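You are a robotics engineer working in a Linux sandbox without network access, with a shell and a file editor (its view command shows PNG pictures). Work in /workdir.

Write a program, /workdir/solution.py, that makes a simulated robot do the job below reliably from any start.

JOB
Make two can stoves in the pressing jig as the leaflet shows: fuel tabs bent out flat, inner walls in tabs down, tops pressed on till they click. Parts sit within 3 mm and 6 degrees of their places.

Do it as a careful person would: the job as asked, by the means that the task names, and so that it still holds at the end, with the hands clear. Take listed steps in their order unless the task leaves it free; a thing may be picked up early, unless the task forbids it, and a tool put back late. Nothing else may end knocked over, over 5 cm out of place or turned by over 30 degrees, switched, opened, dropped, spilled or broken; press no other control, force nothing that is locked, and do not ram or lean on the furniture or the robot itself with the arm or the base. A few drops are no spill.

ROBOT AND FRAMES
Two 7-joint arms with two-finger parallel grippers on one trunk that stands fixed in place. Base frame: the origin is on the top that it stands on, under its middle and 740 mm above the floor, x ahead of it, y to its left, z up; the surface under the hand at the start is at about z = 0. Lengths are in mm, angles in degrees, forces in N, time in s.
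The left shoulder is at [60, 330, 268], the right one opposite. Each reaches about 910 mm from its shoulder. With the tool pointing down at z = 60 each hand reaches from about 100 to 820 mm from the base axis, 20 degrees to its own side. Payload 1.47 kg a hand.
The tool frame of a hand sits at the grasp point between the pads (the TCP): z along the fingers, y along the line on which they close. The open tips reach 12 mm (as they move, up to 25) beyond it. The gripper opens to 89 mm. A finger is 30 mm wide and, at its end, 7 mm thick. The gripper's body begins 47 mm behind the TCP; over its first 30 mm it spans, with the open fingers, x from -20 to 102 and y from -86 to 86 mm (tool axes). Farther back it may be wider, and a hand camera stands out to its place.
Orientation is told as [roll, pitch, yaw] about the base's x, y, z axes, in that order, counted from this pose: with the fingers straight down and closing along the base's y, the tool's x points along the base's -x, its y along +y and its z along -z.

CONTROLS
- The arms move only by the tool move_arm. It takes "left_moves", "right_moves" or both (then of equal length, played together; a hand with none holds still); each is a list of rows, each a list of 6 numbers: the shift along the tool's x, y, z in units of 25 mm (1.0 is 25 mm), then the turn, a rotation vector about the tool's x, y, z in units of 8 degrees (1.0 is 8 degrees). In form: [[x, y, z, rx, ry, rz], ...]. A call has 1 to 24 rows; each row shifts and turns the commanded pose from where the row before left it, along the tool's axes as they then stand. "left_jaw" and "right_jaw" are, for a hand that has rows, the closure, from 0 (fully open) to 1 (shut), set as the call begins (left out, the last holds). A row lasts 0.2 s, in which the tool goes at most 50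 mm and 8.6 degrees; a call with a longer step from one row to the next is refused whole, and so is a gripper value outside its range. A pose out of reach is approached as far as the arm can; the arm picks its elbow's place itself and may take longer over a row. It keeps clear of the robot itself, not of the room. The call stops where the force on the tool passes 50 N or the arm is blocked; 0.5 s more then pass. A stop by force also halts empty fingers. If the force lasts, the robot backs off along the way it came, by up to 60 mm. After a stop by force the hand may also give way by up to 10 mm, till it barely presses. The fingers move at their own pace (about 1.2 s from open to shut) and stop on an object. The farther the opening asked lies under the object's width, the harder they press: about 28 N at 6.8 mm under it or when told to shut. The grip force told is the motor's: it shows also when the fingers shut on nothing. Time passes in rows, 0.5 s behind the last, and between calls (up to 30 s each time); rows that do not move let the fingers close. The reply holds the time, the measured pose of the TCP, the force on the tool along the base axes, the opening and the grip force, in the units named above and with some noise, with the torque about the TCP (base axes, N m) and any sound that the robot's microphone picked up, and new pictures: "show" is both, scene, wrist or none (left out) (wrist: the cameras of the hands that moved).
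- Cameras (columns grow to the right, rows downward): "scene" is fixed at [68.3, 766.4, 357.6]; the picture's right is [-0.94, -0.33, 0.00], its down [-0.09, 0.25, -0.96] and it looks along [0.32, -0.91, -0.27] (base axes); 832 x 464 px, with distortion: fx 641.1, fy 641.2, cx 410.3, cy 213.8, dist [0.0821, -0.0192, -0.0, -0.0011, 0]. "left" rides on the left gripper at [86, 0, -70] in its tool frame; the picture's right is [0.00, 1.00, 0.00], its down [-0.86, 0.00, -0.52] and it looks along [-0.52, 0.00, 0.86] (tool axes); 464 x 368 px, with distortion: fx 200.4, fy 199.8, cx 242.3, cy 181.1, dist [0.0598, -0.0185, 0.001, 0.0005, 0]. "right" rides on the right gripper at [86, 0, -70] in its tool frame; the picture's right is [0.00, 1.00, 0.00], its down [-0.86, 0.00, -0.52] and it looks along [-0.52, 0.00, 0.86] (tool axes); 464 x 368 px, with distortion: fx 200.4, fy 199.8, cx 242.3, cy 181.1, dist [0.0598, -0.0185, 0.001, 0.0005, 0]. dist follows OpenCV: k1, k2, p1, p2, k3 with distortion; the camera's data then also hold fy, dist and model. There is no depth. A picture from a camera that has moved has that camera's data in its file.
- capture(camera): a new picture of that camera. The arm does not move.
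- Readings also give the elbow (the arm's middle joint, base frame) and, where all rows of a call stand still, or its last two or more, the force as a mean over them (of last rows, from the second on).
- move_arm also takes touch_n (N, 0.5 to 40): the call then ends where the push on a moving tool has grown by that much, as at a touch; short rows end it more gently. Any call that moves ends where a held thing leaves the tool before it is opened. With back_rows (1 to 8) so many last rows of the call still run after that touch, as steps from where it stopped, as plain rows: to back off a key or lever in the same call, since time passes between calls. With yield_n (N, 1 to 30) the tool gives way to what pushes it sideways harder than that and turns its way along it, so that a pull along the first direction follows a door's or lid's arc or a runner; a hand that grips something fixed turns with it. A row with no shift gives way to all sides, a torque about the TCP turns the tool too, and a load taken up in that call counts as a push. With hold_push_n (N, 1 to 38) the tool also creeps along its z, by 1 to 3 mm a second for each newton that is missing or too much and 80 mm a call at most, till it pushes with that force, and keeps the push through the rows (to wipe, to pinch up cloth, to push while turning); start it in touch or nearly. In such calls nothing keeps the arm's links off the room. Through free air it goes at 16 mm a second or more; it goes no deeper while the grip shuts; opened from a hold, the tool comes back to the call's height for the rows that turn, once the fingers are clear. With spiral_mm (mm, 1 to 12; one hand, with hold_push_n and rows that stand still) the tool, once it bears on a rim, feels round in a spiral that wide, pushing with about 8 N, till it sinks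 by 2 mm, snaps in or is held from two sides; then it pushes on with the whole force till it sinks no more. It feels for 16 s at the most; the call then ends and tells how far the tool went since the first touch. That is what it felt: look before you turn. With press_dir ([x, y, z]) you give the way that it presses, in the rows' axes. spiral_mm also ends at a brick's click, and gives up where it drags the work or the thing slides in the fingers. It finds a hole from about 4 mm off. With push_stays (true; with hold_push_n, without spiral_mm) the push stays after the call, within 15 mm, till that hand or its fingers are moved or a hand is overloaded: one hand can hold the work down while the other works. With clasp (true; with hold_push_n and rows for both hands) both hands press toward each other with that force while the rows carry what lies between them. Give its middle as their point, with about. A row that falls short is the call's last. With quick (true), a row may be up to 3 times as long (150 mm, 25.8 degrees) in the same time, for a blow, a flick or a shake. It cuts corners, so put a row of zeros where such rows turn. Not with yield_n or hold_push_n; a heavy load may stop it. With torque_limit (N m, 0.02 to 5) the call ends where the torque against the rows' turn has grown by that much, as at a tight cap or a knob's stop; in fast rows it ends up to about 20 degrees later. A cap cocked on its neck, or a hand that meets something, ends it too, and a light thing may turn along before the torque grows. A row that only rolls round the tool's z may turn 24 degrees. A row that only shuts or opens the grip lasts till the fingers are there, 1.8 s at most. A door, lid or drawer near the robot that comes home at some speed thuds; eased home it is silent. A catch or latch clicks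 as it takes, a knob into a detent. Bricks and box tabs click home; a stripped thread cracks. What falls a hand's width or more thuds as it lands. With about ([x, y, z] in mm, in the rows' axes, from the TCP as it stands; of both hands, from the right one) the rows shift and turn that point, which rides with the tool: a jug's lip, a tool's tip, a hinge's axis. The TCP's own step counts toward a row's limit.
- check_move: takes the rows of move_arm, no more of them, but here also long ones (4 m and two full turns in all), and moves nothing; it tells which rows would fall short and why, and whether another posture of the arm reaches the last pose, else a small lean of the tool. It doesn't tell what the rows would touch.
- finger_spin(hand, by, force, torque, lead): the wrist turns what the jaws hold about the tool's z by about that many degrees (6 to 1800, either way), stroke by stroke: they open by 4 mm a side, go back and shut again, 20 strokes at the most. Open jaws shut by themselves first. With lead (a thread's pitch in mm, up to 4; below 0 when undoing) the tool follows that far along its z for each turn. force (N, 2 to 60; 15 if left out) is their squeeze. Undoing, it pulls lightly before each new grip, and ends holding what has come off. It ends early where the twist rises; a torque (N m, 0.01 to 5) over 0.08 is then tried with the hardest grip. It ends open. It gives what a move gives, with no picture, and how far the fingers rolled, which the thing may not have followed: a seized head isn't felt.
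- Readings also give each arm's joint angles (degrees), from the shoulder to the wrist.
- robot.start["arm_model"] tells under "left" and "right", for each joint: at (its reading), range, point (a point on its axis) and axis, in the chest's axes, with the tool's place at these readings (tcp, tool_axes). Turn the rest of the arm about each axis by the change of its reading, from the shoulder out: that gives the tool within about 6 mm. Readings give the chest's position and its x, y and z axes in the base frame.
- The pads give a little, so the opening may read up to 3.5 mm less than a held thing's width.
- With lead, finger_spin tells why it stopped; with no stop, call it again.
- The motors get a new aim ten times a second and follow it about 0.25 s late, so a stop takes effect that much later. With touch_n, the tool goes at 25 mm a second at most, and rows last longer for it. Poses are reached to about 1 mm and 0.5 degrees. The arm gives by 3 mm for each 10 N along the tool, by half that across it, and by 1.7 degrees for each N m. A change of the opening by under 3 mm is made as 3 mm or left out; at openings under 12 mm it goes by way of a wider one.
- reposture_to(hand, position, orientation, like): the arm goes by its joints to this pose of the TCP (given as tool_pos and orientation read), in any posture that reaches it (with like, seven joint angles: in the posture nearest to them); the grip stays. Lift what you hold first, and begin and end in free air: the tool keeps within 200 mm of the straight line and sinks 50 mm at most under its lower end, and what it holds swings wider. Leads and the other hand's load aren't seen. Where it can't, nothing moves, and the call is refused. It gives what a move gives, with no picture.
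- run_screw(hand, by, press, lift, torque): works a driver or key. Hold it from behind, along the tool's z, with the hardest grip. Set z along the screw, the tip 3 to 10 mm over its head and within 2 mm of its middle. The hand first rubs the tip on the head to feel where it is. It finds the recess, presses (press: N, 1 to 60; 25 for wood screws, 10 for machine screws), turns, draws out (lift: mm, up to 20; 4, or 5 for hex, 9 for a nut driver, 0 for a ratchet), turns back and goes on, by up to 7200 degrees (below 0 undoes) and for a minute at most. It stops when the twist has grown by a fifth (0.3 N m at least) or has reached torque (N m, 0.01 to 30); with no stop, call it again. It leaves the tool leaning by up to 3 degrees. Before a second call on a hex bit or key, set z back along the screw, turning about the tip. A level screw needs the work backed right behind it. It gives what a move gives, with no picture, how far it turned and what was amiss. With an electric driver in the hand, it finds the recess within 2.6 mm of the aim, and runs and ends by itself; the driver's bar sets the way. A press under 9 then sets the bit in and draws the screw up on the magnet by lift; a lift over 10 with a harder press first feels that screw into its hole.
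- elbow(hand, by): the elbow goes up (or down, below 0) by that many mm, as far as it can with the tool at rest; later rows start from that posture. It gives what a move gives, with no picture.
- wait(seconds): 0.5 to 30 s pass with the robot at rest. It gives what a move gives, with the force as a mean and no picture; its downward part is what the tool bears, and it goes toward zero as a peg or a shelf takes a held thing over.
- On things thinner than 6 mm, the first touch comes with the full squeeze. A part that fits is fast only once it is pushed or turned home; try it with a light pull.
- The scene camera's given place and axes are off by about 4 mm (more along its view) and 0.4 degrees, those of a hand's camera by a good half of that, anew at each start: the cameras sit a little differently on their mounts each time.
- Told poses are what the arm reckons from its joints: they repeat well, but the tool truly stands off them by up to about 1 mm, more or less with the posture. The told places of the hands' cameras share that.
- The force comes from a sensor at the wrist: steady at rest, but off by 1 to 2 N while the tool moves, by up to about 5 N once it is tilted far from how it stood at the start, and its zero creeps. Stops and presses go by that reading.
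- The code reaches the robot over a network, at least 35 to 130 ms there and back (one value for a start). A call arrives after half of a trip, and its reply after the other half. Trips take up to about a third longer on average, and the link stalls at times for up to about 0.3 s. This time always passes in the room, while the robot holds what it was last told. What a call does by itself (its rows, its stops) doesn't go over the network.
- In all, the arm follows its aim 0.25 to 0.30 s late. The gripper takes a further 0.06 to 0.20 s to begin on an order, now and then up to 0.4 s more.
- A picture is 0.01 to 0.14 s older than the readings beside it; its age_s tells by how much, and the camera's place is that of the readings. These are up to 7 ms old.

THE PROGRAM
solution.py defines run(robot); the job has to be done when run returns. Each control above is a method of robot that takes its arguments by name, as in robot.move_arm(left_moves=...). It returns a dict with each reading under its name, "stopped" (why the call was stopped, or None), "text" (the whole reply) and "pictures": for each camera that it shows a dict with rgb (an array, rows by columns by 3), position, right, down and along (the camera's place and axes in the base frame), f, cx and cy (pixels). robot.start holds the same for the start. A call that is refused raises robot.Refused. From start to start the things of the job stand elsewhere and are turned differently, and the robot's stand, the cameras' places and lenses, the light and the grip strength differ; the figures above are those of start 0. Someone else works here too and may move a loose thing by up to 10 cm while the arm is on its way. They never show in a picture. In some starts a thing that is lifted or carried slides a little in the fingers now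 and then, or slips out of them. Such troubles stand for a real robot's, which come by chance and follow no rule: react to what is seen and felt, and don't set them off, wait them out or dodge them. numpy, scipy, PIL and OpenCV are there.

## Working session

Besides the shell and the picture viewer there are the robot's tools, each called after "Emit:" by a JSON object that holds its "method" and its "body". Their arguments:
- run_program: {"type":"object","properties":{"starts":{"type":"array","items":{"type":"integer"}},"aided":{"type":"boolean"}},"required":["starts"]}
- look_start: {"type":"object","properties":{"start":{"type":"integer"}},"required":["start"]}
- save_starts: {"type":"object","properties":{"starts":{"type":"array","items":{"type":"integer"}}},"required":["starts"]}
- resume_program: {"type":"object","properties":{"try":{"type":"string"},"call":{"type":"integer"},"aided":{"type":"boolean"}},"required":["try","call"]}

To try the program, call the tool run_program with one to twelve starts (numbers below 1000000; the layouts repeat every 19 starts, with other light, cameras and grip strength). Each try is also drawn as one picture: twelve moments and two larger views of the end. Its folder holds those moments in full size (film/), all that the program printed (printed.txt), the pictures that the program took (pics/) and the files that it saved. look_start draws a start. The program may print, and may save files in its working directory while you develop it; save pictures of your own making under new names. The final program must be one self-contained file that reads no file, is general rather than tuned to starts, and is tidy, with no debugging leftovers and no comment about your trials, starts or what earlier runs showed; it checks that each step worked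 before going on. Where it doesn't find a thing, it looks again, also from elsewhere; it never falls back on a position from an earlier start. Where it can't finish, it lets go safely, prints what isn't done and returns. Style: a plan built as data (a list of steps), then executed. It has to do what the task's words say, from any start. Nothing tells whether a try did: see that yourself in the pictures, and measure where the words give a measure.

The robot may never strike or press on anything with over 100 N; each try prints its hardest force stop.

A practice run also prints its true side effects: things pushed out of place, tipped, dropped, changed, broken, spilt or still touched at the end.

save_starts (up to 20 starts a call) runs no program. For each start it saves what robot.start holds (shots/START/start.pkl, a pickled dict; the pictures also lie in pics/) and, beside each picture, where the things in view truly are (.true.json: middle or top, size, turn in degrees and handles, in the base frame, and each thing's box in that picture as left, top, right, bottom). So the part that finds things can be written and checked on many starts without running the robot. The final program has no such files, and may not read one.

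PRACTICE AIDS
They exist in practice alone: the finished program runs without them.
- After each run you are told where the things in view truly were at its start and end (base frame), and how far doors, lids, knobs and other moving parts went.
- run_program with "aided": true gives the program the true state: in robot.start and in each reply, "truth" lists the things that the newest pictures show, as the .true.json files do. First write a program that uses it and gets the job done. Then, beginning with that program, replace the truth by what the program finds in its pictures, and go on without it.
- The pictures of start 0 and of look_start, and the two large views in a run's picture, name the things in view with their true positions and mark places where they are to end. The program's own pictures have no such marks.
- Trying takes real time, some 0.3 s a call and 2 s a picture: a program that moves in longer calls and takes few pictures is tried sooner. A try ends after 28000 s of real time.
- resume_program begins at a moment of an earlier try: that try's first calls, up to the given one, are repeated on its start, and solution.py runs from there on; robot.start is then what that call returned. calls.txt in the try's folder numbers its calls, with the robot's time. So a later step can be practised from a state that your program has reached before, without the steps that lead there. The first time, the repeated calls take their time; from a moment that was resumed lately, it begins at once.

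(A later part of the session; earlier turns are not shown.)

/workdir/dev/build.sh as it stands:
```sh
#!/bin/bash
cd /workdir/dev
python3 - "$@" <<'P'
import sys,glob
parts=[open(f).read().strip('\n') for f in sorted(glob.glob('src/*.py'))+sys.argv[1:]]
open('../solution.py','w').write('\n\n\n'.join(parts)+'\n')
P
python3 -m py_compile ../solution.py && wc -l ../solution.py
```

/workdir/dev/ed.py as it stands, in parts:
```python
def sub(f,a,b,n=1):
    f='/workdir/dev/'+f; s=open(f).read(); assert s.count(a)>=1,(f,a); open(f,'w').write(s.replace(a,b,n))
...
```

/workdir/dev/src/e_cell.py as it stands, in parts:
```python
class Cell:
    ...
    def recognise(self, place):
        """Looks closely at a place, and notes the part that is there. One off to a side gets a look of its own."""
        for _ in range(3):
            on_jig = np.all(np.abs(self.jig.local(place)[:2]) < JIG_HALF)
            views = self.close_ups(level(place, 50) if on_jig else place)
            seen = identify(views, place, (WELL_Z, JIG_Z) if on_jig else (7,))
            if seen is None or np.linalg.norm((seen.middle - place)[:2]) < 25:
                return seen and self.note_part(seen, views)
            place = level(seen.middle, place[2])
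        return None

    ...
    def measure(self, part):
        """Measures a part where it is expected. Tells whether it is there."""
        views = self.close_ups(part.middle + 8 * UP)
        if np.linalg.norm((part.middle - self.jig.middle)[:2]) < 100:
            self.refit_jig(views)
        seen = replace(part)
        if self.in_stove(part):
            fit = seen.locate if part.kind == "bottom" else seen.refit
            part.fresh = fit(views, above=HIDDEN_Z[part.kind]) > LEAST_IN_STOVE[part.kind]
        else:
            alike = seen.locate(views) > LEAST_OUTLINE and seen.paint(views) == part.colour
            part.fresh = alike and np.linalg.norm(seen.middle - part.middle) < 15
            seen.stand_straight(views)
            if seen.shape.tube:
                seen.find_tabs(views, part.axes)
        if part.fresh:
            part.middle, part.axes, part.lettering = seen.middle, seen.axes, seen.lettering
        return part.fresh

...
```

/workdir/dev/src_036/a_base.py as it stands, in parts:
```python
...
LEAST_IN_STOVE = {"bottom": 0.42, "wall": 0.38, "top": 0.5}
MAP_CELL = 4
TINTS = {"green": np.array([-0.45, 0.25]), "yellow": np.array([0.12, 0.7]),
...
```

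```bash
cd /workdir/dev; python3 - <<'E'
from ed import sub,cut
sub('src/a_base.py',"MAP_CELL = 4","MOST_OFF_AIM = 25.0\nMAP_CELL = 4")
sub('src/e_cell.py',"[:2]) < 25:","[:2]) < MOST_OFF_AIM:")
sub('src/e_cell.py',"part.middle) < 15\n","part.middle) < MOST_OFF_AIM\n")
E
cat mkinject.py; head -c 1500 inject.py; sed -n '/def recognise/,/def find(/p' src/e_cell.py; cp ../solution.py /workdir/dev/solution_036.py
```

```text
"""usage: mkinject.py "{start:[(step words, nth hold, calls after)]}" -> inject.py (dev-only recovery test)"""
import sys,pickle
plan=eval(sys.argv[1]); d={}
for n,l in plan.items():
    s=pickle.load(open(f'/workdir/shots/{n}/start.pkl','rb')); d[tuple(round(x) for x in s['left_tool_pos'])]=l
open('/workdir/dev/inject.py','w').write(f'''INJECT={d!r}
DEV['holds']={{}}; DEV['due']=None
@wrap(Arm,'take_hold')
def _(old,s,p,sp):
    old(s,p,sp); w=DEV['step']; DEV['holds'][w]=DEV['holds'].get(w,0)+1
    plan=[l for k,l in INJECT.items() if np.linalg.norm(np.subtract(k,s.cell.robot.start['left_tool_pos']))<2.5]
    for words,nth,k in plan[0] if plan else []:
        if words in w and nth==DEV['holds'][w]: DEV['due']=[s,k]
@wrap(Cell,'call')
def _(old,s,control,**kw):
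    rep=old(s,control,**kw); d=DEV['due']
    if d and d[0].held and (kw.get('hand')==d[0].name or d[0].name+'_moves' in kw):
        d[1]-=1
        if d[1]<=0:
            a=d[0]; DEV['due']=None; L('INJECTED DROP',a.held,a.held.middle); w=a.span
            s.robot.move_arm(**{{a.name+'_moves':[[0.]*6],a.name+'_jaw':1-(w+16)/89}})
            return old(s,'move_arm',**{{a.name+'_moves':[[0.]*6],a.name+'_jaw':1-(w-15)/89}})
    return rep
''')
INJECT={(460, 373, 257): [('turn the green', 1, 2), ('turn the yellow', 1, 3)], (380, 346, 291): [('tab 1 of the yellow', 1, 2), ('yellow top on', 1, 2)], (342, 191, 341): [('turn the yellow', 1, 2), ('put the yellow wall', 1, 3)], (403, 229, 270): [('turn the green', 1, 4), ('tab 2 of the yellow', 1, 4)], (426, 256, 282): [('yellow bottom in', 1, 2), ('tab 1 of the green', 1, 4)], (370, 278, 334): [('turn the green', 2, 1), ('green top on', 1, 4)], (371, 123, 318): [('turn the yellow', 2, 1), ('put the green wall', 1, 3)], (426, 180, 281): [('green bottom in', 1, 2), ('yellow top on', 1, 3)]}
DEV['holds']={}; DEV['due']=None
@wrap(Arm,'take_hold')
def _(old,s,p,sp):
    old(s,p,sp); w=DEV['step']; DEV['holds'][w]=DEV['holds'].get(w,0)+1
    plan=[l for k,l in INJECT.items() if np.linalg.norm(np.subtract(k,s.cell.robot.start['left_tool_pos']))<2.5]
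    for words,nth,k in plan[0] if plan else []:
        if words in w and nth==DEV['holds'][w]: DEV['due']=[s,k]
@wrap(Cell,'call')
def _(old,s,control,**kw):
    rep=old(s,control,**kw); d=DEV['due']
    if d and d[0].held and (kw.get('hand')==d[0].name or d[0].name+'_moves' in kw):
        d[1]-=1
        if d[1]<=0:
            a=d[0]; DEV['due']=None; L('INJECTED DROP',a.held,a.held.middle); w=a.span
            s.robot.move_arm(**{a.name+'_moves':[[0.]*6],a.name+'_jaw':1-(w+16)/89})
            return old(s,'move_arm',**{a.name+'_moves':[[0.]*6],a.name+'_jaw':1-(w-15)/89})
    return rep
    def recognise(self, place):
        """Looks closely at a place, and notes the part that is there. One off to a side gets a look of its own."""
        for _ in range(3):
            on_jig = np.all(np.abs(self.jig.local(place)[:2]) < JIG_HALF)
            views = self.close_ups(level(place, 50) if on_jig else place)
            seen = identify(views, place, (WELL_Z, JIG_Z) if on_jig else (7,))
            if seen is None or np.linalg.norm((seen.middle - place)[:2]) < MOST_OFF_AIM:
                return seen and self.note_part(seen, views)
            place = level(seen.middle, place[2])
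        return None

    def note_part(self, seen, views):
        """Notes a sighting, unless a known part is in that place, or this part proves to be still elsewhere."""
        part = self.parts.get((seen.colour, seen.kind), seen)
        if any(not other.lost and np.linalg.norm(other.middle - seen.middle) < 11 for other in self.parts.values()):
            return None
        if part is not seen and not part.lost and self.measure(part):
            return None
        part.middle, part.axes, part.lost, part.failed_grips = seen.middle, seen.axes, False, ()
        part.flat_tabs = 3 if part.flat_tabs == 3 else 0
        part.stand_straight(views)
        if part.shape.tube:
            part.find_tabs(views)
        return self.parts.setdefault((part.colour, part.kind), part)

    def search_table(self, missing, thorough):
        """Surveys the table, and looks at likely places while anything is missing: if thorough, at known ones too."""
        for place in likely_places(self.survey(), self.jig):
            known = any(np.linalg.norm((part.middle - place)[:2]) < 34 for part in self.parts.values() if not part.lost)
            if missing() and (thorough or not known):
                self.recognise(place)

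    def measure(self, part):
        """Measures a part where it is expected. Tells whether it is there."""
        views = self.close_ups(part.middle + 8 * UP)
        if np.linalg.norm((part.middle - self.jig.middle)[:2]) < 100:
            self.refit_jig(views)
        seen = replace(part)
        if self.in_stove(part):
            fit = seen.locate if part.kind == "bottom" else seen.refit
            part.fresh = fit(views, above=HIDDEN_Z[part.kind]) > LEAST_IN_STOVE[part.kind]
        else:
            alike = seen.locate(views) > LEAST_OUTLINE and seen.paint(views) == part.colour
            part.fresh = alike and np.linalg.norm(seen.middle - part.middle) < MOST_OFF_AIM
            seen.stand_straight(views)
            if seen.shape.tube:
                seen.find_tabs(views, part.axes)
        if part.fresh:
            part.middle, part.axes, part.lettering = seen.middle, seen.axes, seen.lettering
        return part.fresh

    def find(self, colour, kind):
```

```bash
cd /workdir/dev; python3 mkinject.py "{1:[('green bottom in',1,3),('green top on',1,3)],2:[('yellow bottom in',1,3),('yellow top on',1,4)],6:[('green bottom in',1,4),('turn the yellow',2,2)],9:[('yellow bottom in',1,4),('green top on',1,2)],11:[('turn the green',1,3),('yellow top on',1,3)],12:[('green bottom in',1,2),('put the yellow wall',1,4)],14:[('yellow bottom in',1,5),('tab 3 of the green',1,3)],15:[('turn the yellow',1,4),('green top on',1,5)]}" && ./build.sh hooks.py inject.py; cp -r src src_038
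```

```text
1895 ../solution.py
```

Emit:
{"method": "run_program", "body": {"starts": [113,1,2,6,9,11,12,14,15], "aided": true}}

```text
start 113: the program ran to its end; ended at 1888 s after 1386 calls; force stops 0; side effects: none; picture: runs/038_start113/film.png
truly, at the start (base frame, mm): green can bottom middle [433.0, -143.0, 23.0], turned 9.0 degrees; green inner wall middle [265.0, 235.0, 27.0], turned 90.0 degrees; yellow can bottom middle [380.0, 228.0, 23.0], turned -44.0 degrees; yellow inner wall middle [265.0, -145.0, 27.0], turned 90.0 degrees; green can top middle [354.0, 362.0, 27.0], turned 41.0 degrees; yellow can top middle [335.0, -255.0, 27.0], turned -90.0 degrees; two dot yellow fuel tab middle [287.0, -148.0, 42.0], turned to 25.0 degrees (shut 0.0, open 90.0); three dot yellow fuel tab middle [257.0, -125.0, 42.0], turned to 25.0 degrees (shut 0.0, open 90.0); pressing jig middle [335.0, 45.0, 24.0], turned -90.0 degrees; checked dish towel middle [636.0, 502.0, 24.0], its own corners [[645.0, 370.0, 1.0], [587.0, 469.0, 1.0], [707.0, 618.0, 1.0], [689.0, 461.0, 14.0]], 19% lying open; one dot yellow fuel tab middle [251.0, -162.0, 42.0], turned to 25.0 degrees (shut 0.0, open 90.0); stove making board middle [335.0, 45.0, 15.0], turned -90.0 degrees; stove leaflet middle [609.0, 77.0, 133.0], turned -90.0 degrees; two dot green fuel tab middle [287.0, 232.0, 42.0], turned to 25.0 degrees (shut 0.0, open 90.0); one dot green fuel tab middle [251.0, 218.0, 42.0], turned to 25.0 degrees (shut 0.0, open 90.0)
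truly, at the end (base frame, mm): green can bottom middle [320.0, 111.0, 43.0], turned 39.0 degrees; green inner wall middle [320.0, 110.0, 48.0], turned 67.0 degrees; yellow can bottom middle [322.0, -21.0, 43.0], turned -58.0 degrees; yellow inner wall middle [322.0, -21.0, 48.0], turned -142.0 degrees; green can top middle [320.0, 111.0, 57.0], turned 40.0 degrees; yellow can top middle [322.0, -21.0, 57.0], turned -77.0 degrees; green camp t-shirt middle [596.0, -385.0, 35.0], its own corners (two of the hem, then the upper outer ends) [[677.0, -390.0, 2.0], [601.0, -408.0, 1.0], [580.0, -286.0, 1.0], [657.0, -458.0, 3.0]], the middle of its top edge [504.0, -333.0, 2.0], 17% lying open; checked dish towel middle [636.0, 502.0, 24.0], its own corners [[645.0, 370.0, 1.0], [587.0, 469.0, 1.0], [707.0, 618.0, 1.0], [689.0, 461.0, 14.0]], 19% lying open; cooker leaflet middle [529.0, 955.0, 243.0], turned -90.0 degrees
truly, parts that move: two dot yellow fuel tab turns from 0 (shut) to 90 (open) degrees: 25 at the start, 25 to 92.8 on the way, 92.7 at the end; three dot yellow fuel tab turns from 0 (shut) to 90 (open) degrees: 25 at the start, 25 to 92.6 on the way, 92.6 at the end; one dot yellow fuel tab turns from 0 (shut) to 90 (open) degrees: 25 at the start, 25 to 87.7 on the way, 87.7 at the end; two dot green fuel tab turns from 0 (shut) to 90 (open) degrees: 25 at the start, 25 to 88.7 on the way, 88.7 at the end; one dot green fuel tab turns from 0 (shut) to 90 (open) degrees: 25 at the start, 25 to 92.9 on the way, 92.9 at the end; three dot green fuel tab turns from 0 (shut) to 90 (open) degrees: 25 at the start, 25 to 89 on the way, 89 at the end

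start 1: the program ran to its end; ended at 2154 s after 1558 calls; force stops 0; side effects: none; picture: runs/038_start1/film.png
truly, at the start (base frame, mm): green can bottom middle [441.0, -251.0, 23.0], turned -166.0 degrees; green inner wall middle [265.0, 85.0, 27.0], turned 90.0 degrees; yellow can bottom middle [439.0, -84.0, 23.0], turned -2.0 degrees; yellow inner wall middle [265.0, -295.0, 27.0], turned 90.0 degrees; green can top middle [345.0, 169.0, 27.0], turned 165.0 degrees; yellow can top middle [335.0, -405.0, 27.0], turned -90.0 degrees; three dot green fuel tab middle [257.0, 105.0, 42.0], turned to 25.0 degrees (shut 0.0, open 90.0); one dot green fuel tab middle [251.0, 68.0, 42.0], turned to 25.0 degrees (shut 0.0, open 90.0); one dot yellow fuel tab middle [252.0, -312.0, 42.0], turned to 25.0 degrees (shut 0.0, open 90.0); pressing jig middle [335.0, -105.0, 24.0], turned -90.0 degrees; stove leaflet middle [611.0, -79.0, 133.0], turned -91.0 degrees; stove making board middle [335.0, -105.0, 15.0], turned -90.0 degrees
truly, at the end (base frame, mm): green can bottom middle [324.0, -41.0, 43.0], turned -136.0 degrees; green inner wall middle [324.0, -41.0, 48.0], turned 81.0 degrees; yellow can bottom middle [326.0, -170.0, 43.0], turned 13.0 degrees; yellow inner wall middle [326.0, -170.0, 48.0], turned 52.0 degrees; green can top middle [324.0, -41.0, 57.0], turned 167.0 degrees; yellow can top middle [326.0, -170.0, 57.0], turned -60.0 degrees; green camp t-shirt middle [596.0, -535.0, 35.0], its own corners (two of the hem, then the upper outer ends) [[677.0, -539.0, 2.0], [601.0, -558.0, 1.0], [580.0, -436.0, 1.0], [657.0, -608.0, 3.0]], the middle of its top edge [504.0, -482.0, 2.0], 17% lying open; checked dish towel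 middle [636.0, 352.0, 24.0], its own corners [[645.0, 220.0, 1.0], [587.0, 319.0, 1.0], [707.0, 468.0, 1.0], [688.0, 312.0, 14.0]], 19% lying open; cooker leaflet middle [528.0, 805.0, 243.0], turned -90.0 degrees
truly, parts that move: three dot green fuel tab turns from 0 (shut) to 90 (open) degrees: 25 at the start, 25 to 88 on the way, 88 at the end; one dot green fuel tab turns from 0 (shut) to 90 (open) degrees: 25 at the start, 25 to 92.2 on the way, 92.2 at the end; one dot yellow fuel tab turns from 0 (shut) to 90 (open) degrees: 25 at the start, 25 to 89.1 on the way, 89.1 at the end; two dot green fuel tab turns from 0 (shut) to 90 (open) degrees: 25 at the start, 25 to 92.5 on the way, 92.5 at the end; three dot yellow fuel tab turns from 0 (shut) to 90 (open) degrees: 25 at the start, 25 to 88.1 on the way, 88.1 at the end; two dot yellow fuel tab turns from 0 (shut) to 90 (open) degrees: 25 at the start, 25 to 88.7 on the way, 88.7 at the end
Trouble at 'seat the green bottom in its well': the green bottom slipped out of the fingers
Trouble at 'put the green top on': the green top slipped out of the fingers

start 2: the program ran to its end; ended at 2228 s after 1500 calls; force stops 0; side effects: none; picture: runs/038_start2/film.png
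truly, at the start (base frame, mm): green can bottom middle [440.0, -101.0, 23.0], turned -13.0 degrees; green inner wall middle [199.0, 26.0, 27.0], turned 81.0 degrees; yellow can bottom middle [444.0, 5.0, 23.0], turned -169.0 degrees; yellow inner wall middle [194.0, -329.0, 27.0], turned -177.0 degrees; green can top middle [319.0, 274.0, 18.0], turned -155.0 degrees; yellow can top middle [335.0, -455.0, 27.0], turned -90.0 degrees; stove leaflet middle [604.0, -136.0, 133.0], turned -92.0 degrees; pressing jig middle [335.0, -155.0, 24.0], turned -90.0 degrees; stove making board middle [335.0, -155.0, 15.0], turned -90.0 degrees; two dot green fuel tab middle [220.0, 20.0, 42.0], turned to 25.0 degrees (shut 0.0, open 90.0); checked dish towel middle [636.0, 302.0, 24.0], its own corners [[645.0, 170.0, 1.0], [587.0, 269.0, 1.0], [707.0, 418.0, 1.0], [688.0, 262.0, 14.0]], 19% lying open
truly, at the end (base frame, mm): green can bottom middle [326.0, -91.0, 43.0], turned 2.0 degrees; green inner wall middle [325.0, -91.0, 48.0], turned -38.0 degrees; yellow can bottom middle [327.0, -221.0, 43.0], turned 174.0 degrees; yellow inner wall middle [326.0, -221.0, 48.0], turned -82.0 degrees; green can top middle [326.0, -91.0, 57.0], turned 130.0 degrees; yellow can top middle [327.0, -221.0, 57.0], turned -74.0 degrees; green camp t-shirt middle [596.0, -585.0, 35.0], its own corners (two of the hem, then the upper outer ends) [[677.0, -589.0, 2.0], [601.0, -608.0, 1.0], [580.0, -486.0, 1.0], [657.0, -658.0, 3.0]], the middle of its top edge [504.0, -532.0, 2.0], 17% lying open; checked dish towel middle [636.0, 302.0, 24.0], its own corners [[645.0, 170.0, 1.0], [587.0, 269.0, 1.0], [707.0, 418.0, 1.0], [688.0, 262.0, 14.0]], 19% lying open
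truly, parts that move: two dot green fuel tab turns from 0 (shut) to 90 (open) degrees: 25 at the start, 25 to 88.2 on the way, 88.2 at the end; one dot green fuel tab turns from 0 (shut) to 90 (open) degrees: 25 at the start, 25 to 92.6 on the way, 92.6 at the end; three dot yellow fuel tab turns from 0 (shut) to 90 (open) degrees: 25 at the start, 25 to 88.5 on the way, 88.5 at the end; three dot green fuel tab turns from 0 (shut) to 90 (open) degrees: 25 at the start, 25 to 87.9 on the way, 87.9 at the end; two dot yellow fuel tab turns from 0 (shut) to 90 (open) degrees: 25 at the start, 25 to 88.3 on the way, 88.3 at the end; one dot yellow fuel tab turns from 0 (shut) to 90 (open) degrees: 25 at the start, 25 to 88.2 on the way, 88.2 at the end
Trouble at 'seat the yellow bottom in its well': the yellow bottom slipped out of the fingers
Trouble at 'put the yellow top on': the yellow top slipped out of the fingers

start 6: the program ran to its end; ended at 2147 s after 1511 calls; force stops 0; side effects: none; picture: runs/038_start6/film.png
truly, at the start (base frame, mm): green can bottom middle [397.0, -114.0, 23.0], turned 148.0 degrees; green inner wall middle [124.0, 45.0, 24.0], turned 170.0 degrees; yellow can bottom middle [339.0, 62.0, 23.0], turned 103.0 degrees; yellow inner wall middle [215.0, -345.0, 27.0], turned 90.0 degrees; green can top middle [262.0, 212.0, 27.0], turned -31.0 degrees; yellow can top middle [285.0, -455.0, 27.0], turned -90.0 degrees; stove leaflet middle [552.0, -100.0, 133.0], turned -90.0 degrees; pressing jig middle [285.0, -155.0, 24.0], turned -90.0 degrees; stove making board middle [285.0, -155.0, 15.0], turned -90.0 degrees; checked dish towel middle [586.0, 302.0, 24.0], its own corners [[595.0, 170.0,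 1.0], [537.0, 269.0, 1.0], [657.0, 418.0, 1.0], [638.0, 261.0, 14.0]], 19% lying open
truly, at the end (base frame, mm): green can bottom middle [276.0, -91.0, 43.0], turned 152.0 degrees; green inner wall middle [276.0, -91.0, 48.0], turned -82.0 degrees; yellow can bottom middle [277.0, -221.0, 43.0], turned 103.0 degrees; yellow inner wall middle [277.0, -220.0, 48.0], turned 83.0 degrees; green can top middle [276.0, -91.0, 57.0], turned -16.0 degrees; yellow can top middle [277.0, -221.0, 57.0], turned -75.0 degrees; green camp t-shirt middle [546.0, -585.0, 35.0], its own corners (two of the hem, then the upper outer ends) [[627.0, -589.0, 2.0], [551.0, -608.0, 1.0], [530.0, -486.0, 1.0], [607.0, -658.0, 3.0]], the middle of its top edge [454.0, -533.0, 2.0], 17% lying open; checked dish towel middle [586.0, 302.0, 24.0], its own corners [[595.0, 170.0, 1.0], [537.0, 269.0, 1.0], [657.0, 418.0, 1.0], [638.0, 261.0, 14.0]], 19% lying open; cooker leaflet middle [478.0, 755.0, 243.0], turned -90.0 degrees
truly, parts that move: three dot green fuel tab turns from 0 (shut) to 90 (open) degrees: 25 at the start, 25 to 92.9 on the way, 92.9 at the end; one dot yellow fuel tab turns from 0 (shut) to 90 (open) degrees: 25 at the start, 25 to 92.7 on the way, 92.7 at the end; three dot yellow fuel tab turns from 0 (shut) to 90 (open) degrees: 25 at the start, 25 to 88.8 on the way, 88.8 at the end; two dot yellow fuel tab turns from 0 (shut) to 90 (open) degrees: 25 at the start, 25 to 92.8 on the way, 92.8 at the end; one dot green fuel tab turns from 0 (shut) to 90 (open) degrees: 25 at the start, 25 to 92.5 on the way, 92.5 at the end; two dot green fuel tab turns from 0 (shut) to 90 (open) degrees: 25 at the start, 25 to 89.7 on the way, 89.7 at the end
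Trouble at 'seat the green bottom in its well': the green bottom slipped out of the fingers
Trouble at 'turn the yellow wall tabs down': the yellow wall slipped out of the fingers

start 9: the program ran to its end; ended at 2128 s after 1539 calls; force stops 0; side effects: none; picture: runs/038_start9/film.png
truly, at the start (base frame, mm): green can bottom middle [358.0, -245.0, 23.0], turned -157.0 degrees; green inner wall middle [221.0, 149.0, 27.0], turned 107.0 degrees; yellow can bottom middle [442.0, -77.0, 23.0], turned 159.0 degrees; yellow inner wall middle [192.0, -262.0, 27.0], turned 179.0 degrees; green can top middle [317.0, 219.0, 27.0], turned 41.0 degrees; yellow can top middle [335.0, -355.0, 27.0], turned -90.0 degrees; stove leaflet middle [609.0, -42.0, 133.0], turned -90.0 degrees; three dot green fuel tab middle [208.0, 166.0, 42.0], turned to 25.0 degrees (shut 0.0, open 90.0); pressing jig middle [335.0, -55.0, 24.0], turned -90.0 degrees; stove making board middle [335.0, -55.0, 15.0], turned -90.0 degrees; one dot yellow fuel tab middle [209.0, -276.0, 42.0], turned to 25.0 degrees (shut 0.0, open 90.0); checked dish towel middle [636.0, 402.0, 24.0], its own corners [[645.0, 270.0, 1.0], [587.0, 369.0, 1.0], [707.0, 518.0, 1.0], [689.0, 361.0, 14.0]], 19% lying open
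truly, at the end (base frame, mm): green can bottom middle [326.0, 11.0, 43.0], turned -142.0 degrees; green inner wall middle [326.0, 11.0, 48.0], turned 63.0 degrees; yellow can bottom middle [325.0, -121.0, 43.0], turned 144.0 degrees; yellow inner wall middle [324.0, -121.0, 48.0], turned -40.0 degrees; green can top middle [326.0, 11.0, 57.0], turned 42.0 degrees; yellow can top middle [325.0, -121.0, 57.0], turned 6.0 degrees; green camp t-shirt middle [596.0, -485.0, 35.0], its own corners (two of the hem, then the upper outer ends) [[677.0, -490.0, 2.0], [601.0, -508.0, 1.0], [580.0, -386.0, 1.0], [657.0, -558.0, 3.0]], the middle of its top edge [504.0, -433.0, 2.0], 17% lying open; checked dish towel middle [636.0, 402.0, 24.0], its own corners [[645.0, 270.0, 1.0], [587.0, 369.0, 1.0], [707.0, 518.0, 1.0], [689.0, 361.0, 14.0]], 19% lying open; cooker leaflet middle [529.0, 855.0, 243.0], turned -90.0 degrees
truly, parts that move: three dot green fuel tab turns from 0 (shut) to 90 (open) degrees: 25 at the start, 25 to 92.7 on the way, 92.7 at the end; one dot yellow fuel tab turns from 0 (shut) to 90 (open) degrees: 25 at the start, 25 to 88.5 on the way, 88.5 at the end; one dot green fuel tab turns from 0 (shut) to 90 (open) degrees: 25 at the start, 25 to 89.1 on the way, 89.1 at the end; two dot yellow fuel tab turns from 0 (shut) to 90 (open) degrees: 25 at the start, 25 to 88.3 on the way, 88.3 at the end; three dot yellow fuel tab turns from 0 (shut) to 90 (open) degrees: 25 at the start, 25 to 87.8 on the way, 87.8 at the end; two dot green fuel tab turns from 0 (shut) to 90 (open) degrees: 25 at the start, 25 to 88.5 on the way, 88.5 at the end
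Trouble at 'seat the yellow bottom in its well': the yellow bottom slipped out of the fingers
Trouble at 'put the green top on': the green top slipped out of the fingers

start 11: the program ran to its end; ended at 2118 s after 1468 calls; force stops 0; side effects: none; picture: runs/038_start11/film.png
truly, at the start (base frame, mm): green can bottom middle [395.0, -255.0, 23.0], turned -90.0 degrees; green inner wall middle [265.0, 135.0, 27.0], turned 90.0 degrees; yellow can bottom middle [351.0, 155.0, 23.0], turned -166.0 degrees; yellow inner wall middle [188.0, -230.0, 27.0], turned 61.0 degrees; green can top middle [338.0, 329.0, 24.0], turned -96.0 degrees; yellow can top middle [315.0, -235.0, 27.0], turned 69.0 degrees; stove leaflet middle [608.0, -60.0, 133.0], turned -91.0 degrees; pressing jig middle [335.0, -55.0, 24.0], turned -90.0 degrees; stove making board middle [335.0, -55.0, 15.0], turned -90.0 degrees; two dot green fuel tab middle [287.0, 132.0, 42.0], turned to 25.0 degrees (shut 0.0, open 90.0); one dot green fuel tab middle [251.0, 118.0, 42.0], turned to 25.0 degrees (shut 0.0, open 90.0); checked dish towel middle [636.0, 402.0, 24.0], its own corners [[645.0, 270.0, 1.0], [587.0, 369.0, 1.0], [707.0, 518.0, 1.0], [689.0, 361.0, 14.0]], 19% lying open
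truly, at the end (base frame, mm): green can bottom middle [318.0, 11.0, 43.0], turned -76.0 degrees; green inner wall middle [318.0, 11.0, 48.0], turned 25.0 degrees; yellow can bottom middle [320.0, -121.0, 43.0], turned 135.0 degrees; yellow inner wall middle [320.0, -120.0, 48.0], turned 53.0 degrees; green can top middle [318.0, 11.0, 57.0], turned -141.0 degrees; yellow can top middle [320.0, -121.0, 57.0], turned 68.0 degrees; green camp t-shirt middle [596.0, -485.0, 35.0], its own corners (two of the hem, then the upper outer ends) [[677.0, -490.0, 2.0], [601.0, -508.0, 1.0], [580.0, -386.0, 1.0], [657.0, -558.0, 3.0]], the middle of its top edge [504.0, -433.0, 2.0], 17% lying open; checked dish towel middle [636.0, 402.0, 24.0], its own corners [[645.0, 270.0, 1.0], [587.0, 369.0, 1.0], [707.0, 518.0, 1.0], [689.0, 361.0, 14.0]], 19% lying open
truly, parts that move: two dot green fuel tab turns from 0 (shut) to 90 (open) degrees: 25 at the start, 25 to 92.2 on the way, 92.2 at the end; one dot green fuel tab turns from 0 (shut) to 90 (open) degrees: 25 at the start, 25 to 92.3 on the way, 92.3 at the end; three dot green fuel tab turns from 0 (shut) to 90 (open) degrees: 25 at the start, 25 to 88.1 on the way, 88.1 at the end; one dot yellow fuel tab turns from 0 (shut) to 90 (open) degrees: 25 at the start, 25 to 89.4 on the way, 89.4 at the end; three dot yellow fuel tab turns from 0 (shut) to 90 (open) degrees: 25 at the start, 25 to 89.1 on the way, 89.1 at the end; two dot yellow fuel tab turns from 0 (shut) to 90 (open) degrees: 25 at the start, 25 to 92.7 on the way, 92.7 at the end
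Trouble at 'turn the green wall tabs down': the green wall slipped out of the fingers
Trouble at 'put the yellow top on': the yellow top slipped out of the fingers

start 12: the program ran to its end; ended at 2260 s after 1693 calls; force stops 0; side effects: none; picture: runs/038_start12/film.png
truly, at the start (base frame, mm): green can bottom middle [331.0, -137.0, 23.0], turned 175.0 degrees; green inner wall middle [214.0, 222.0, 27.0], turned -21.0 degrees; yellow can bottom middle [436.0, 86.0, 23.0], turned 85.0 degrees; yellow inner wall middle [226.0, -138.0, 27.0], turned 169.0 degrees; green can top middle [300.0, 364.0, 27.0], turned -32.0 degrees; yellow can top middle [335.0, -255.0, 27.0], turned -90.0 degrees; stove leaflet middle [609.0, 14.0, 133.0], turned -89.0 degrees; pressing jig middle [335.0, 45.0, 24.0], turned -90.0 degrees; stove making board middle [335.0, 45.0, 15.0], turned -90.0 degrees; checked dish towel middle [636.0, 502.0, 24.0], its own corners [[645.0, 370.0, 1.0], [587.0, 469.0, 1.0], [707.0, 618.0, 1.0], [689.0, 461.0, 14.0]], 19% lying open; green camp t-shirt middle [596.0, -385.0, 35.0], its own corners (two of the hem, then the upper outer ends) [[677.0, -390.0, 2.0], [601.0, -408.0, 1.0], [580.0, -286.0, 1.0], [657.0, -458.0, 3.0]], the middle of its top edge [504.0, -333.0, 2.0], 17% lying open
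truly, at the end (base frame, mm): green can bottom middle [318.0, 111.0, 43.0], turned 161.0 degrees; yellow can bottom middle [319.0, -20.0, 43.0], turned 88.0 degrees; yellow inner wall middle [319.0, -20.0, 48.0], turned -45.0 degrees; green can top middle [318.0, 111.0, 57.0], turned -77.0 degrees; yellow can top middle [319.0, -20.0, 57.0], turned -91.0 degrees; green camp t-shirt middle [596.0, -385.0, 35.0], its own corners (two of the hem, then the upper outer ends) [[677.0, -390.0, 2.0], [601.0, -408.0, 1.0], [580.0, -286.0, 1.0], [657.0, -458.0, 3.0]], the middle of its top edge [504.0, -333.0, 2.0], 17% lying open; checked dish towel middle [636.0, 502.0, 24.0], its own corners [[645.0, 370.0, 1.0], [587.0, 469.0, 1.0], [707.0, 618.0, 1.0], [689.0, 461.0, 14.0]], 19% lying open; cooker leaflet middle [529.0, 955.0, 243.0], turned -90.0 degrees
truly, parts that move: one dot green fuel tab turns from 0 (shut) to 90 (open) degrees: 25 at the start, 25 to 92.1 on the way, 92.1 at the end; two dot green fuel tab turns from 0 (shut) to 90 (open) degrees: 25 at the start, 25 to 88.4 on the way, 88.4 at the end; three dot yellow fuel tab turns from 0 (shut) to 90 (open) degrees: 25 at the start, 25 to 87.3 on the way, 87.3 at the end; two dot yellow fuel tab turns from 0 (shut) to 90 (open) degrees: 25 at the start, 25 to 88 on the way, 88 at the end; one dot yellow fuel tab turns from 0 (shut) to 90 (open) degrees: 25 at the start, 25 to 92.6 on the way, 92.6 at the end; three dot green fuel tab turns from 0 (shut) to 90 (open) degrees: 25 at the start, 25 to 92.3 on the way, 92.3 at the end
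Trouble at 'seat the green bottom in its well': the green bottom slipped out of the fingers
Trouble at 'bend tab 3 of the yellow wall flat': the wall's rim did not meet the jig where it should
Trouble at 'put the yellow wall into its bottom': the yellow wall slipped out of the fingers

start 14: the program ran to its end; ended at 2522 s after 1831 calls; force stops 0; side effects: none; picture: runs/038_start14/film.png
truly, at the start (base frame, mm): green can bottom middle [377.0, -244.0, 23.0], turned -90.0 degrees; green inner wall middle [165.0, 152.0, 23.0], turned 20.0 degrees; yellow can bottom middle [445.0, -30.0, 23.0], turned 155.0 degrees; yellow inner wall middle [205.0, -247.0, 27.0], turned -142.0 degrees; green can top middle [349.0, 230.0, 27.0], turned -136.0 degrees; yellow can top middle [335.0, -355.0, 27.0], turned -90.0 degrees; pressing jig middle [335.0, -55.0, 24.0], turned -90.0 degrees; stove leaflet middle [608.0, -61.0, 133.0], turned -88.0 degrees; stove making board middle [335.0, -55.0, 15.0], turned -90.0 degrees; green camp t-shirt middle [596.0, -485.0, 35.0], its own corners (two of the hem, then the upper outer ends) [[677.0, -489.0, 2.0], [601.0, -508.0, 1.0], [580.0, -386.0, 1.0], [657.0, -558.0, 3.0]], the middle of its top edge [504.0, -432.0, 2.0], 17% lying open; checked dish towel middle [636.0, 402.0, 24.0], its own corners [[645.0, 270.0, 1.0], [587.0, 369.0, 1.0], [707.0, 518.0, 1.0], [688.0, 362.0, 14.0]], 19% lying open
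truly, at the end (base frame, mm): green can bottom middle [314.0, 11.0, 43.0], turned -46.0 degrees; green inner wall middle [314.0, 10.0, 48.0], turned 83.0 degrees; yellow can bottom middle [313.0, -121.0, 43.0], turned 153.0 degrees; yellow inner wall middle [312.0, -122.0, 48.0], turned -68.0 degrees; green can top middle [314.0, 11.0, 57.0], turned -136.0 degrees; yellow can top middle [313.0, -121.0, 57.0], turned -60.0 degrees; green camp t-shirt middle [596.0, -485.0, 35.0], its own corners (two of the hem, then the upper outer ends) [[677.0, -489.0, 2.0], [601.0, -508.0, 1.0], [580.0, -386.0, 1.0], [657.0, -558.0, 3.0]], the middle of its top edge [504.0, -432.0, 2.0], 17% lying open; checked dish towel middle [636.0, 402.0, 24.0], its own corners [[645.0, 270.0, 1.0], [587.0, 369.0, 1.0], [707.0, 518.0, 1.0], [688.0, 362.0, 14.0]], 19% lying open; cooker leaflet middle [528.0, 855.0, 243.0], turned -90.0 degrees
truly, parts that move: one dot green fuel tab turns from 0 (shut) to 90 (open) degrees: 25 at the start, 25 to 93 on the way, 93 at the end; two dot green fuel tab turns from 0 (shut) to 90 (open) degrees: 25 at the start, 25 to 92.5 on the way, 92.5 at the end; three dot yellow fuel tab turns from 0 (shut) to 90 (open) degrees: 25 at the start, 25 to 92.6 on the way, 92.6 at the end; two dot yellow fuel tab turns from 0 (shut) to 90 (open) degrees: 25 at the start, 25 to 88.7 on the way, 88.7 at the end; one dot yellow fuel tab turns from 0 (shut) to 90 (open) degrees: 25 at the start, 25 to 88.3 on the way, 88.3 at the end; three dot green fuel tab turns from 0 (shut) to 90 (open) degrees: 25 at the start, 25 to 92.9 on the way, 92.9 at the end
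Trouble at 'seat the yellow bottom in its well': the yellow bottom slipped out of the fingers
Trouble at 'bend tab 3 of the green wall flat': the green wall slipped out of the fingers
Trouble at 'bend tab 3 of the green wall flat': the hands cannot meet to turn the green wall over

start 15: the program ran to its end; ended at 2546 s after 1780 calls; force stops 0; side effects: none; picture: runs/038_start15/film.png
truly, at the start (base frame, mm): green can bottom middle [358.0, -234.0, 23.0], turned -59.0 degrees; green inner wall middle [203.0, 120.0, 27.0], turned -29.0 degrees; yellow can bottom middle [340.0, 142.0, 23.0], turned 104.0 degrees; yellow inner wall middle [222.0, -242.0, 27.0], turned -144.0 degrees; green can top middle [353.0, 334.0, 23.0], turned 79.0 degrees; yellow can top middle [335.0, -355.0, 27.0], turned -90.0 degrees; pressing jig middle [335.0, -55.0, 24.0], turned -90.0 degrees; stove making board middle [335.0, -55.0, 15.0], turned -90.0 degrees; stove leaflet middle [604.0, -82.0, 133.0], turned -90.0 degrees; checked dish towel middle [636.0, 402.0, 24.0], its own corners [[645.0, 270.0, 1.0], [587.0, 369.0, 1.0], [707.0, 518.0, 1.0], [688.0, 362.0, 14.0]], 19% lying open
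truly, at the end (base frame, mm): green can bottom middle [323.0, 11.0, 43.0], turned 0.0 degrees; yellow can bottom middle [321.0, -120.0, 43.0], turned 43.0 degrees; yellow inner wall middle [322.0, -120.0, 48.0], turned -40.0 degrees; green can top middle [323.0, 11.0, 57.0], turned -42.0 degrees; yellow can top middle [321.0, -120.0, 57.0], turned -75.0 degrees; green camp t-shirt middle [596.0, -485.0, 35.0], its own corners (two of the hem, then the upper outer ends) [[677.0, -489.0, 2.0], [601.0, -508.0, 1.0], [580.0, -386.0, 1.0], [657.0, -558.0, 3.0]], the middle of its top edge [504.0, -432.0, 2.0], 17% lying open; checked dish towel middle [636.0, 402.0, 24.0], its own corners [[645.0, 270.0, 1.0], [587.0, 369.0, 1.0], [707.0, 518.0, 1.0], [688.0, 362.0, 14.0]], 19% lying open
truly, parts that move: one dot green fuel tab turns from 0 (shut) to 90 (open) degrees: 25 at the start, 25 to 87.9 on the way, 87.9 at the end; two dot green fuel tab turns from 0 (shut) to 90 (open) degrees: 25 at the start, 25 to 89.1 on the way, 89.1 at the end; three dot yellow fuel tab turns from 0 (shut) to 90 (open) degrees: 25 at the start, 25 to 88.3 on the way, 88.3 at the end; two dot yellow fuel tab turns from 0 (shut) to 90 (open) degrees: 25 at the start, 25 to 92.6 on the way, 92.6 at the end; three dot green fuel tab turns from 0 (shut) to 90 (open) degrees: 25 at the start, 25 to 92.6 on the way, 92.6 at the end; one dot yellow fuel tab turns from 0 (shut) to 90 (open) degrees: 25 at the start, 25 to 88.1 on the way, 88.1 at the end
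Trouble at 'put the green wall into its bottom': the green wall slipped out of the fingers
Trouble at 'put the green top on': the green top slipped out of the fingers
```

```bash
cd /workdir/runs; grep -E "MOVED|recognise" 038_start113/log.txt | cut -c1-190; for r in 038_*; do echo "$r: $(grep -E 'measure True (green|yellow) wall' $r/log.txt | awk '{c=$4; last[c]=$0} END{for(k in last) print last[k]}' | sed -E 's/.*(green|yellow) wall at \[[^]]* ([0-9.]+) ?\].*true tilt ([0-9]+).*/\1 z\2 tilt \3;/' | tr '\n' ' ') snaps $(grep -c 'HEARD snap' $r/log.txt) inj $(grep -c INJECTED $r/log.txt)"; done; grep -E "INJECTED|TROUBLE|recognise|REFUSED|hold |MOVED" 038_start14/log.txt | awk -F'[][]' '$2>700 && $2<1000' | cut -c1-200 | awk 'NR<=8 || !/REFUSED/' | head -30; grep -E "INJECTED|TROUBLE" 038_start15/log.txt
```

```text
[92] recognise [352. 352.  26.] green top at [354.2 362.8  26.3] tilt 0.0 | err [ 0.2  0.8 -0.7] true tilt 0
[105] recognise [ 336. -244.   26.] yellow top at [ 334.1 -255.7   26.3] tilt 0.0 | err [-0.9 -0.7 -0.7] true tilt 0
[118] recognise [ 432. -140.   26.] green bottom at [ 432.2 -143.7   22. ] tilt 0.0 | err [-0.8 -0.7 -1. ] true tilt 0
[131] recognise [380. 228.  26.] yellow bottom at [380.2 228.5  22.1] tilt 0.0 | err [ 0.2  0.5 -0.9] true tilt 0
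[143] recognise [ 280. -144.   26.] yellow wall at [ 265.  -144.9   26.6] tilt 0.0 | err [ 0.   0.1 -0.4] true tilt 0 az err -2 tabs [25.0, 25.0, 25.0]
[155] recognise [280. 232.  26.] green wall at [265.5 235.6  26.3] tilt 0.0 | err [ 0.5  0.6 -0.7] true tilt 0 az err 1 tabs [25.0, 25.0, 25.0]
038_start1: yellow z47.6 tilt 180; green z48. tilt 180;  snaps 2 inj 2
038_start11: yellow z48.2 tilt 180; green z48.8 tilt 180;  snaps 2 inj 2
038_start113: yellow z47.9 tilt 180; green z47.9 tilt 180;  snaps 2 inj 0
038_start12: yellow z47.5 tilt 180; green z48.1 tilt 180;  snaps 2 inj 2
038_start14: yellow z48.2 tilt 180; green z47.9 tilt 180;  snaps 2 inj 2
038_start15: yellow z47.8 tilt 180; green z47.8 tilt 180;  snaps 2 inj 2
038_start2: yellow z47.7 tilt 180; green z47.7 tilt 180;  snaps 2 inj 2
038_start6: yellow z48.1 tilt 180; green z48.3 tilt 180;  snaps 2 inj 2
038_start9: yellow z48.2 tilt 180; green z47.7 tilt 180;  snaps 2 inj 2
[712] hold right green wall 42.9 rpy [   0.    30.  -136.3] [ 7.8 -0.  27.6] [  43.9   15.5   -0.1  134.5  118.3    0.  -117.9]
[714] REFUSED reposture_to right [418.5 -62.9 267.5] [ 18.5  -5.8   0.  123.2  41.7  71.3  35.5] it found no way there; nothing moved
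[714] REFUSED reposture_to right [390.1  30.6 287.1] [ 38.2 -12.6   0.  129.8  38.5  46.4 105.3] it found no way there; nothing moved
[714] REFUSED reposture_to right [400.3 -60.  227.8] [ 10.2  -1.1   0.  134.9  67.2  76.6  81.4] it found no way there; nothing moved
[714] REFUSED reposture_to right [418.5 -22.9 242.5] [ 24.5  -4.3   0.  126.8  47.2  60.7  35. ] it found no way there; nothing moved
[714] REFUSED reposture_to right [390.1 -60.  280.6] [ 15.4 -20.9   0.  145.1  71.2  61.9  64.9] it found no way there; nothing moved
[714] REFUSED reposture_to right [400.3 -50.6 284.6] [ 20.1  -8.7   0.  124.3  43.1  72.5 115.2] it found no way there; nothing moved
[714] REFUSED reposture_to right [400.3 -50.6 334.6] [ 19.3 -10.4   0.  118.4  41.7  78.6 119.9] it found no way there; nothing moved
[714] TROUBLE the hands cannot meet to turn the green wall over
[750] hold right green wall 42.9 rpy [  0.   30.  -76.2] [ 8.1 -0.  27.3] [  -7.1    5.6    0.5  145.8   39.4   47.3 -142.3]
[759] hold left green wall 42.4 rpy [ 90. -30. 180.] [-0.1  0.  20. ] [ 14.    7.9   5.2 145.4 106.7  80.7 -34.7]
[799] hold left green wall 42.4 rpy [  0.   -0.  150.1] [-0.1 -0.  18.3] [ 26.2   5.9   2.2 145.1  -0.5  29.1  -1. ]
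[893] hold left green wall 42.4 rpy [  0.  -0. 150.] [ 0.   0.  19.4] [ 27.6   5.3   0.9 145.5  -0.3  29.3  -1.2]
[991] hold left green wall 42.4 rpy [ -0.    0.  165.4] [-0.7 -0.  18.6] [ 25.2   4.3   3.5 147.1  -0.5  28.4  14.5]
[1097] INJECTED DROP green wall [ 390.9 -266.7   76.6]
[1099] TROUBLE the green wall slipped out of the fingers
[1411] INJECTED DROP green top [322.5  11.8  93.4]
[1413] TROUBLE the green top slipped out of the fingers
```

```bash
cd /workdir/dev && ./build.sh && wc /workdir/solution.py && awk 'length>120' /workdir/solution.py | wc -l && grep -n -i -E "truth|open\(|pickle|\.json|imread|imwrite|inject|hook|start [0-9]|trial|earlier run" /workdir/solution.py; python3 -m pyflakes /workdir/solution.py; python3 -c "import ast;ast.parse(open('/workdir/solution.py').read())"; diff -r src src_038 && echo same
```

```text
1772 ../solution.py
 1772 10526 83426 /workdir/solution.py
0
same
python3.13: No module named pyflakes
```

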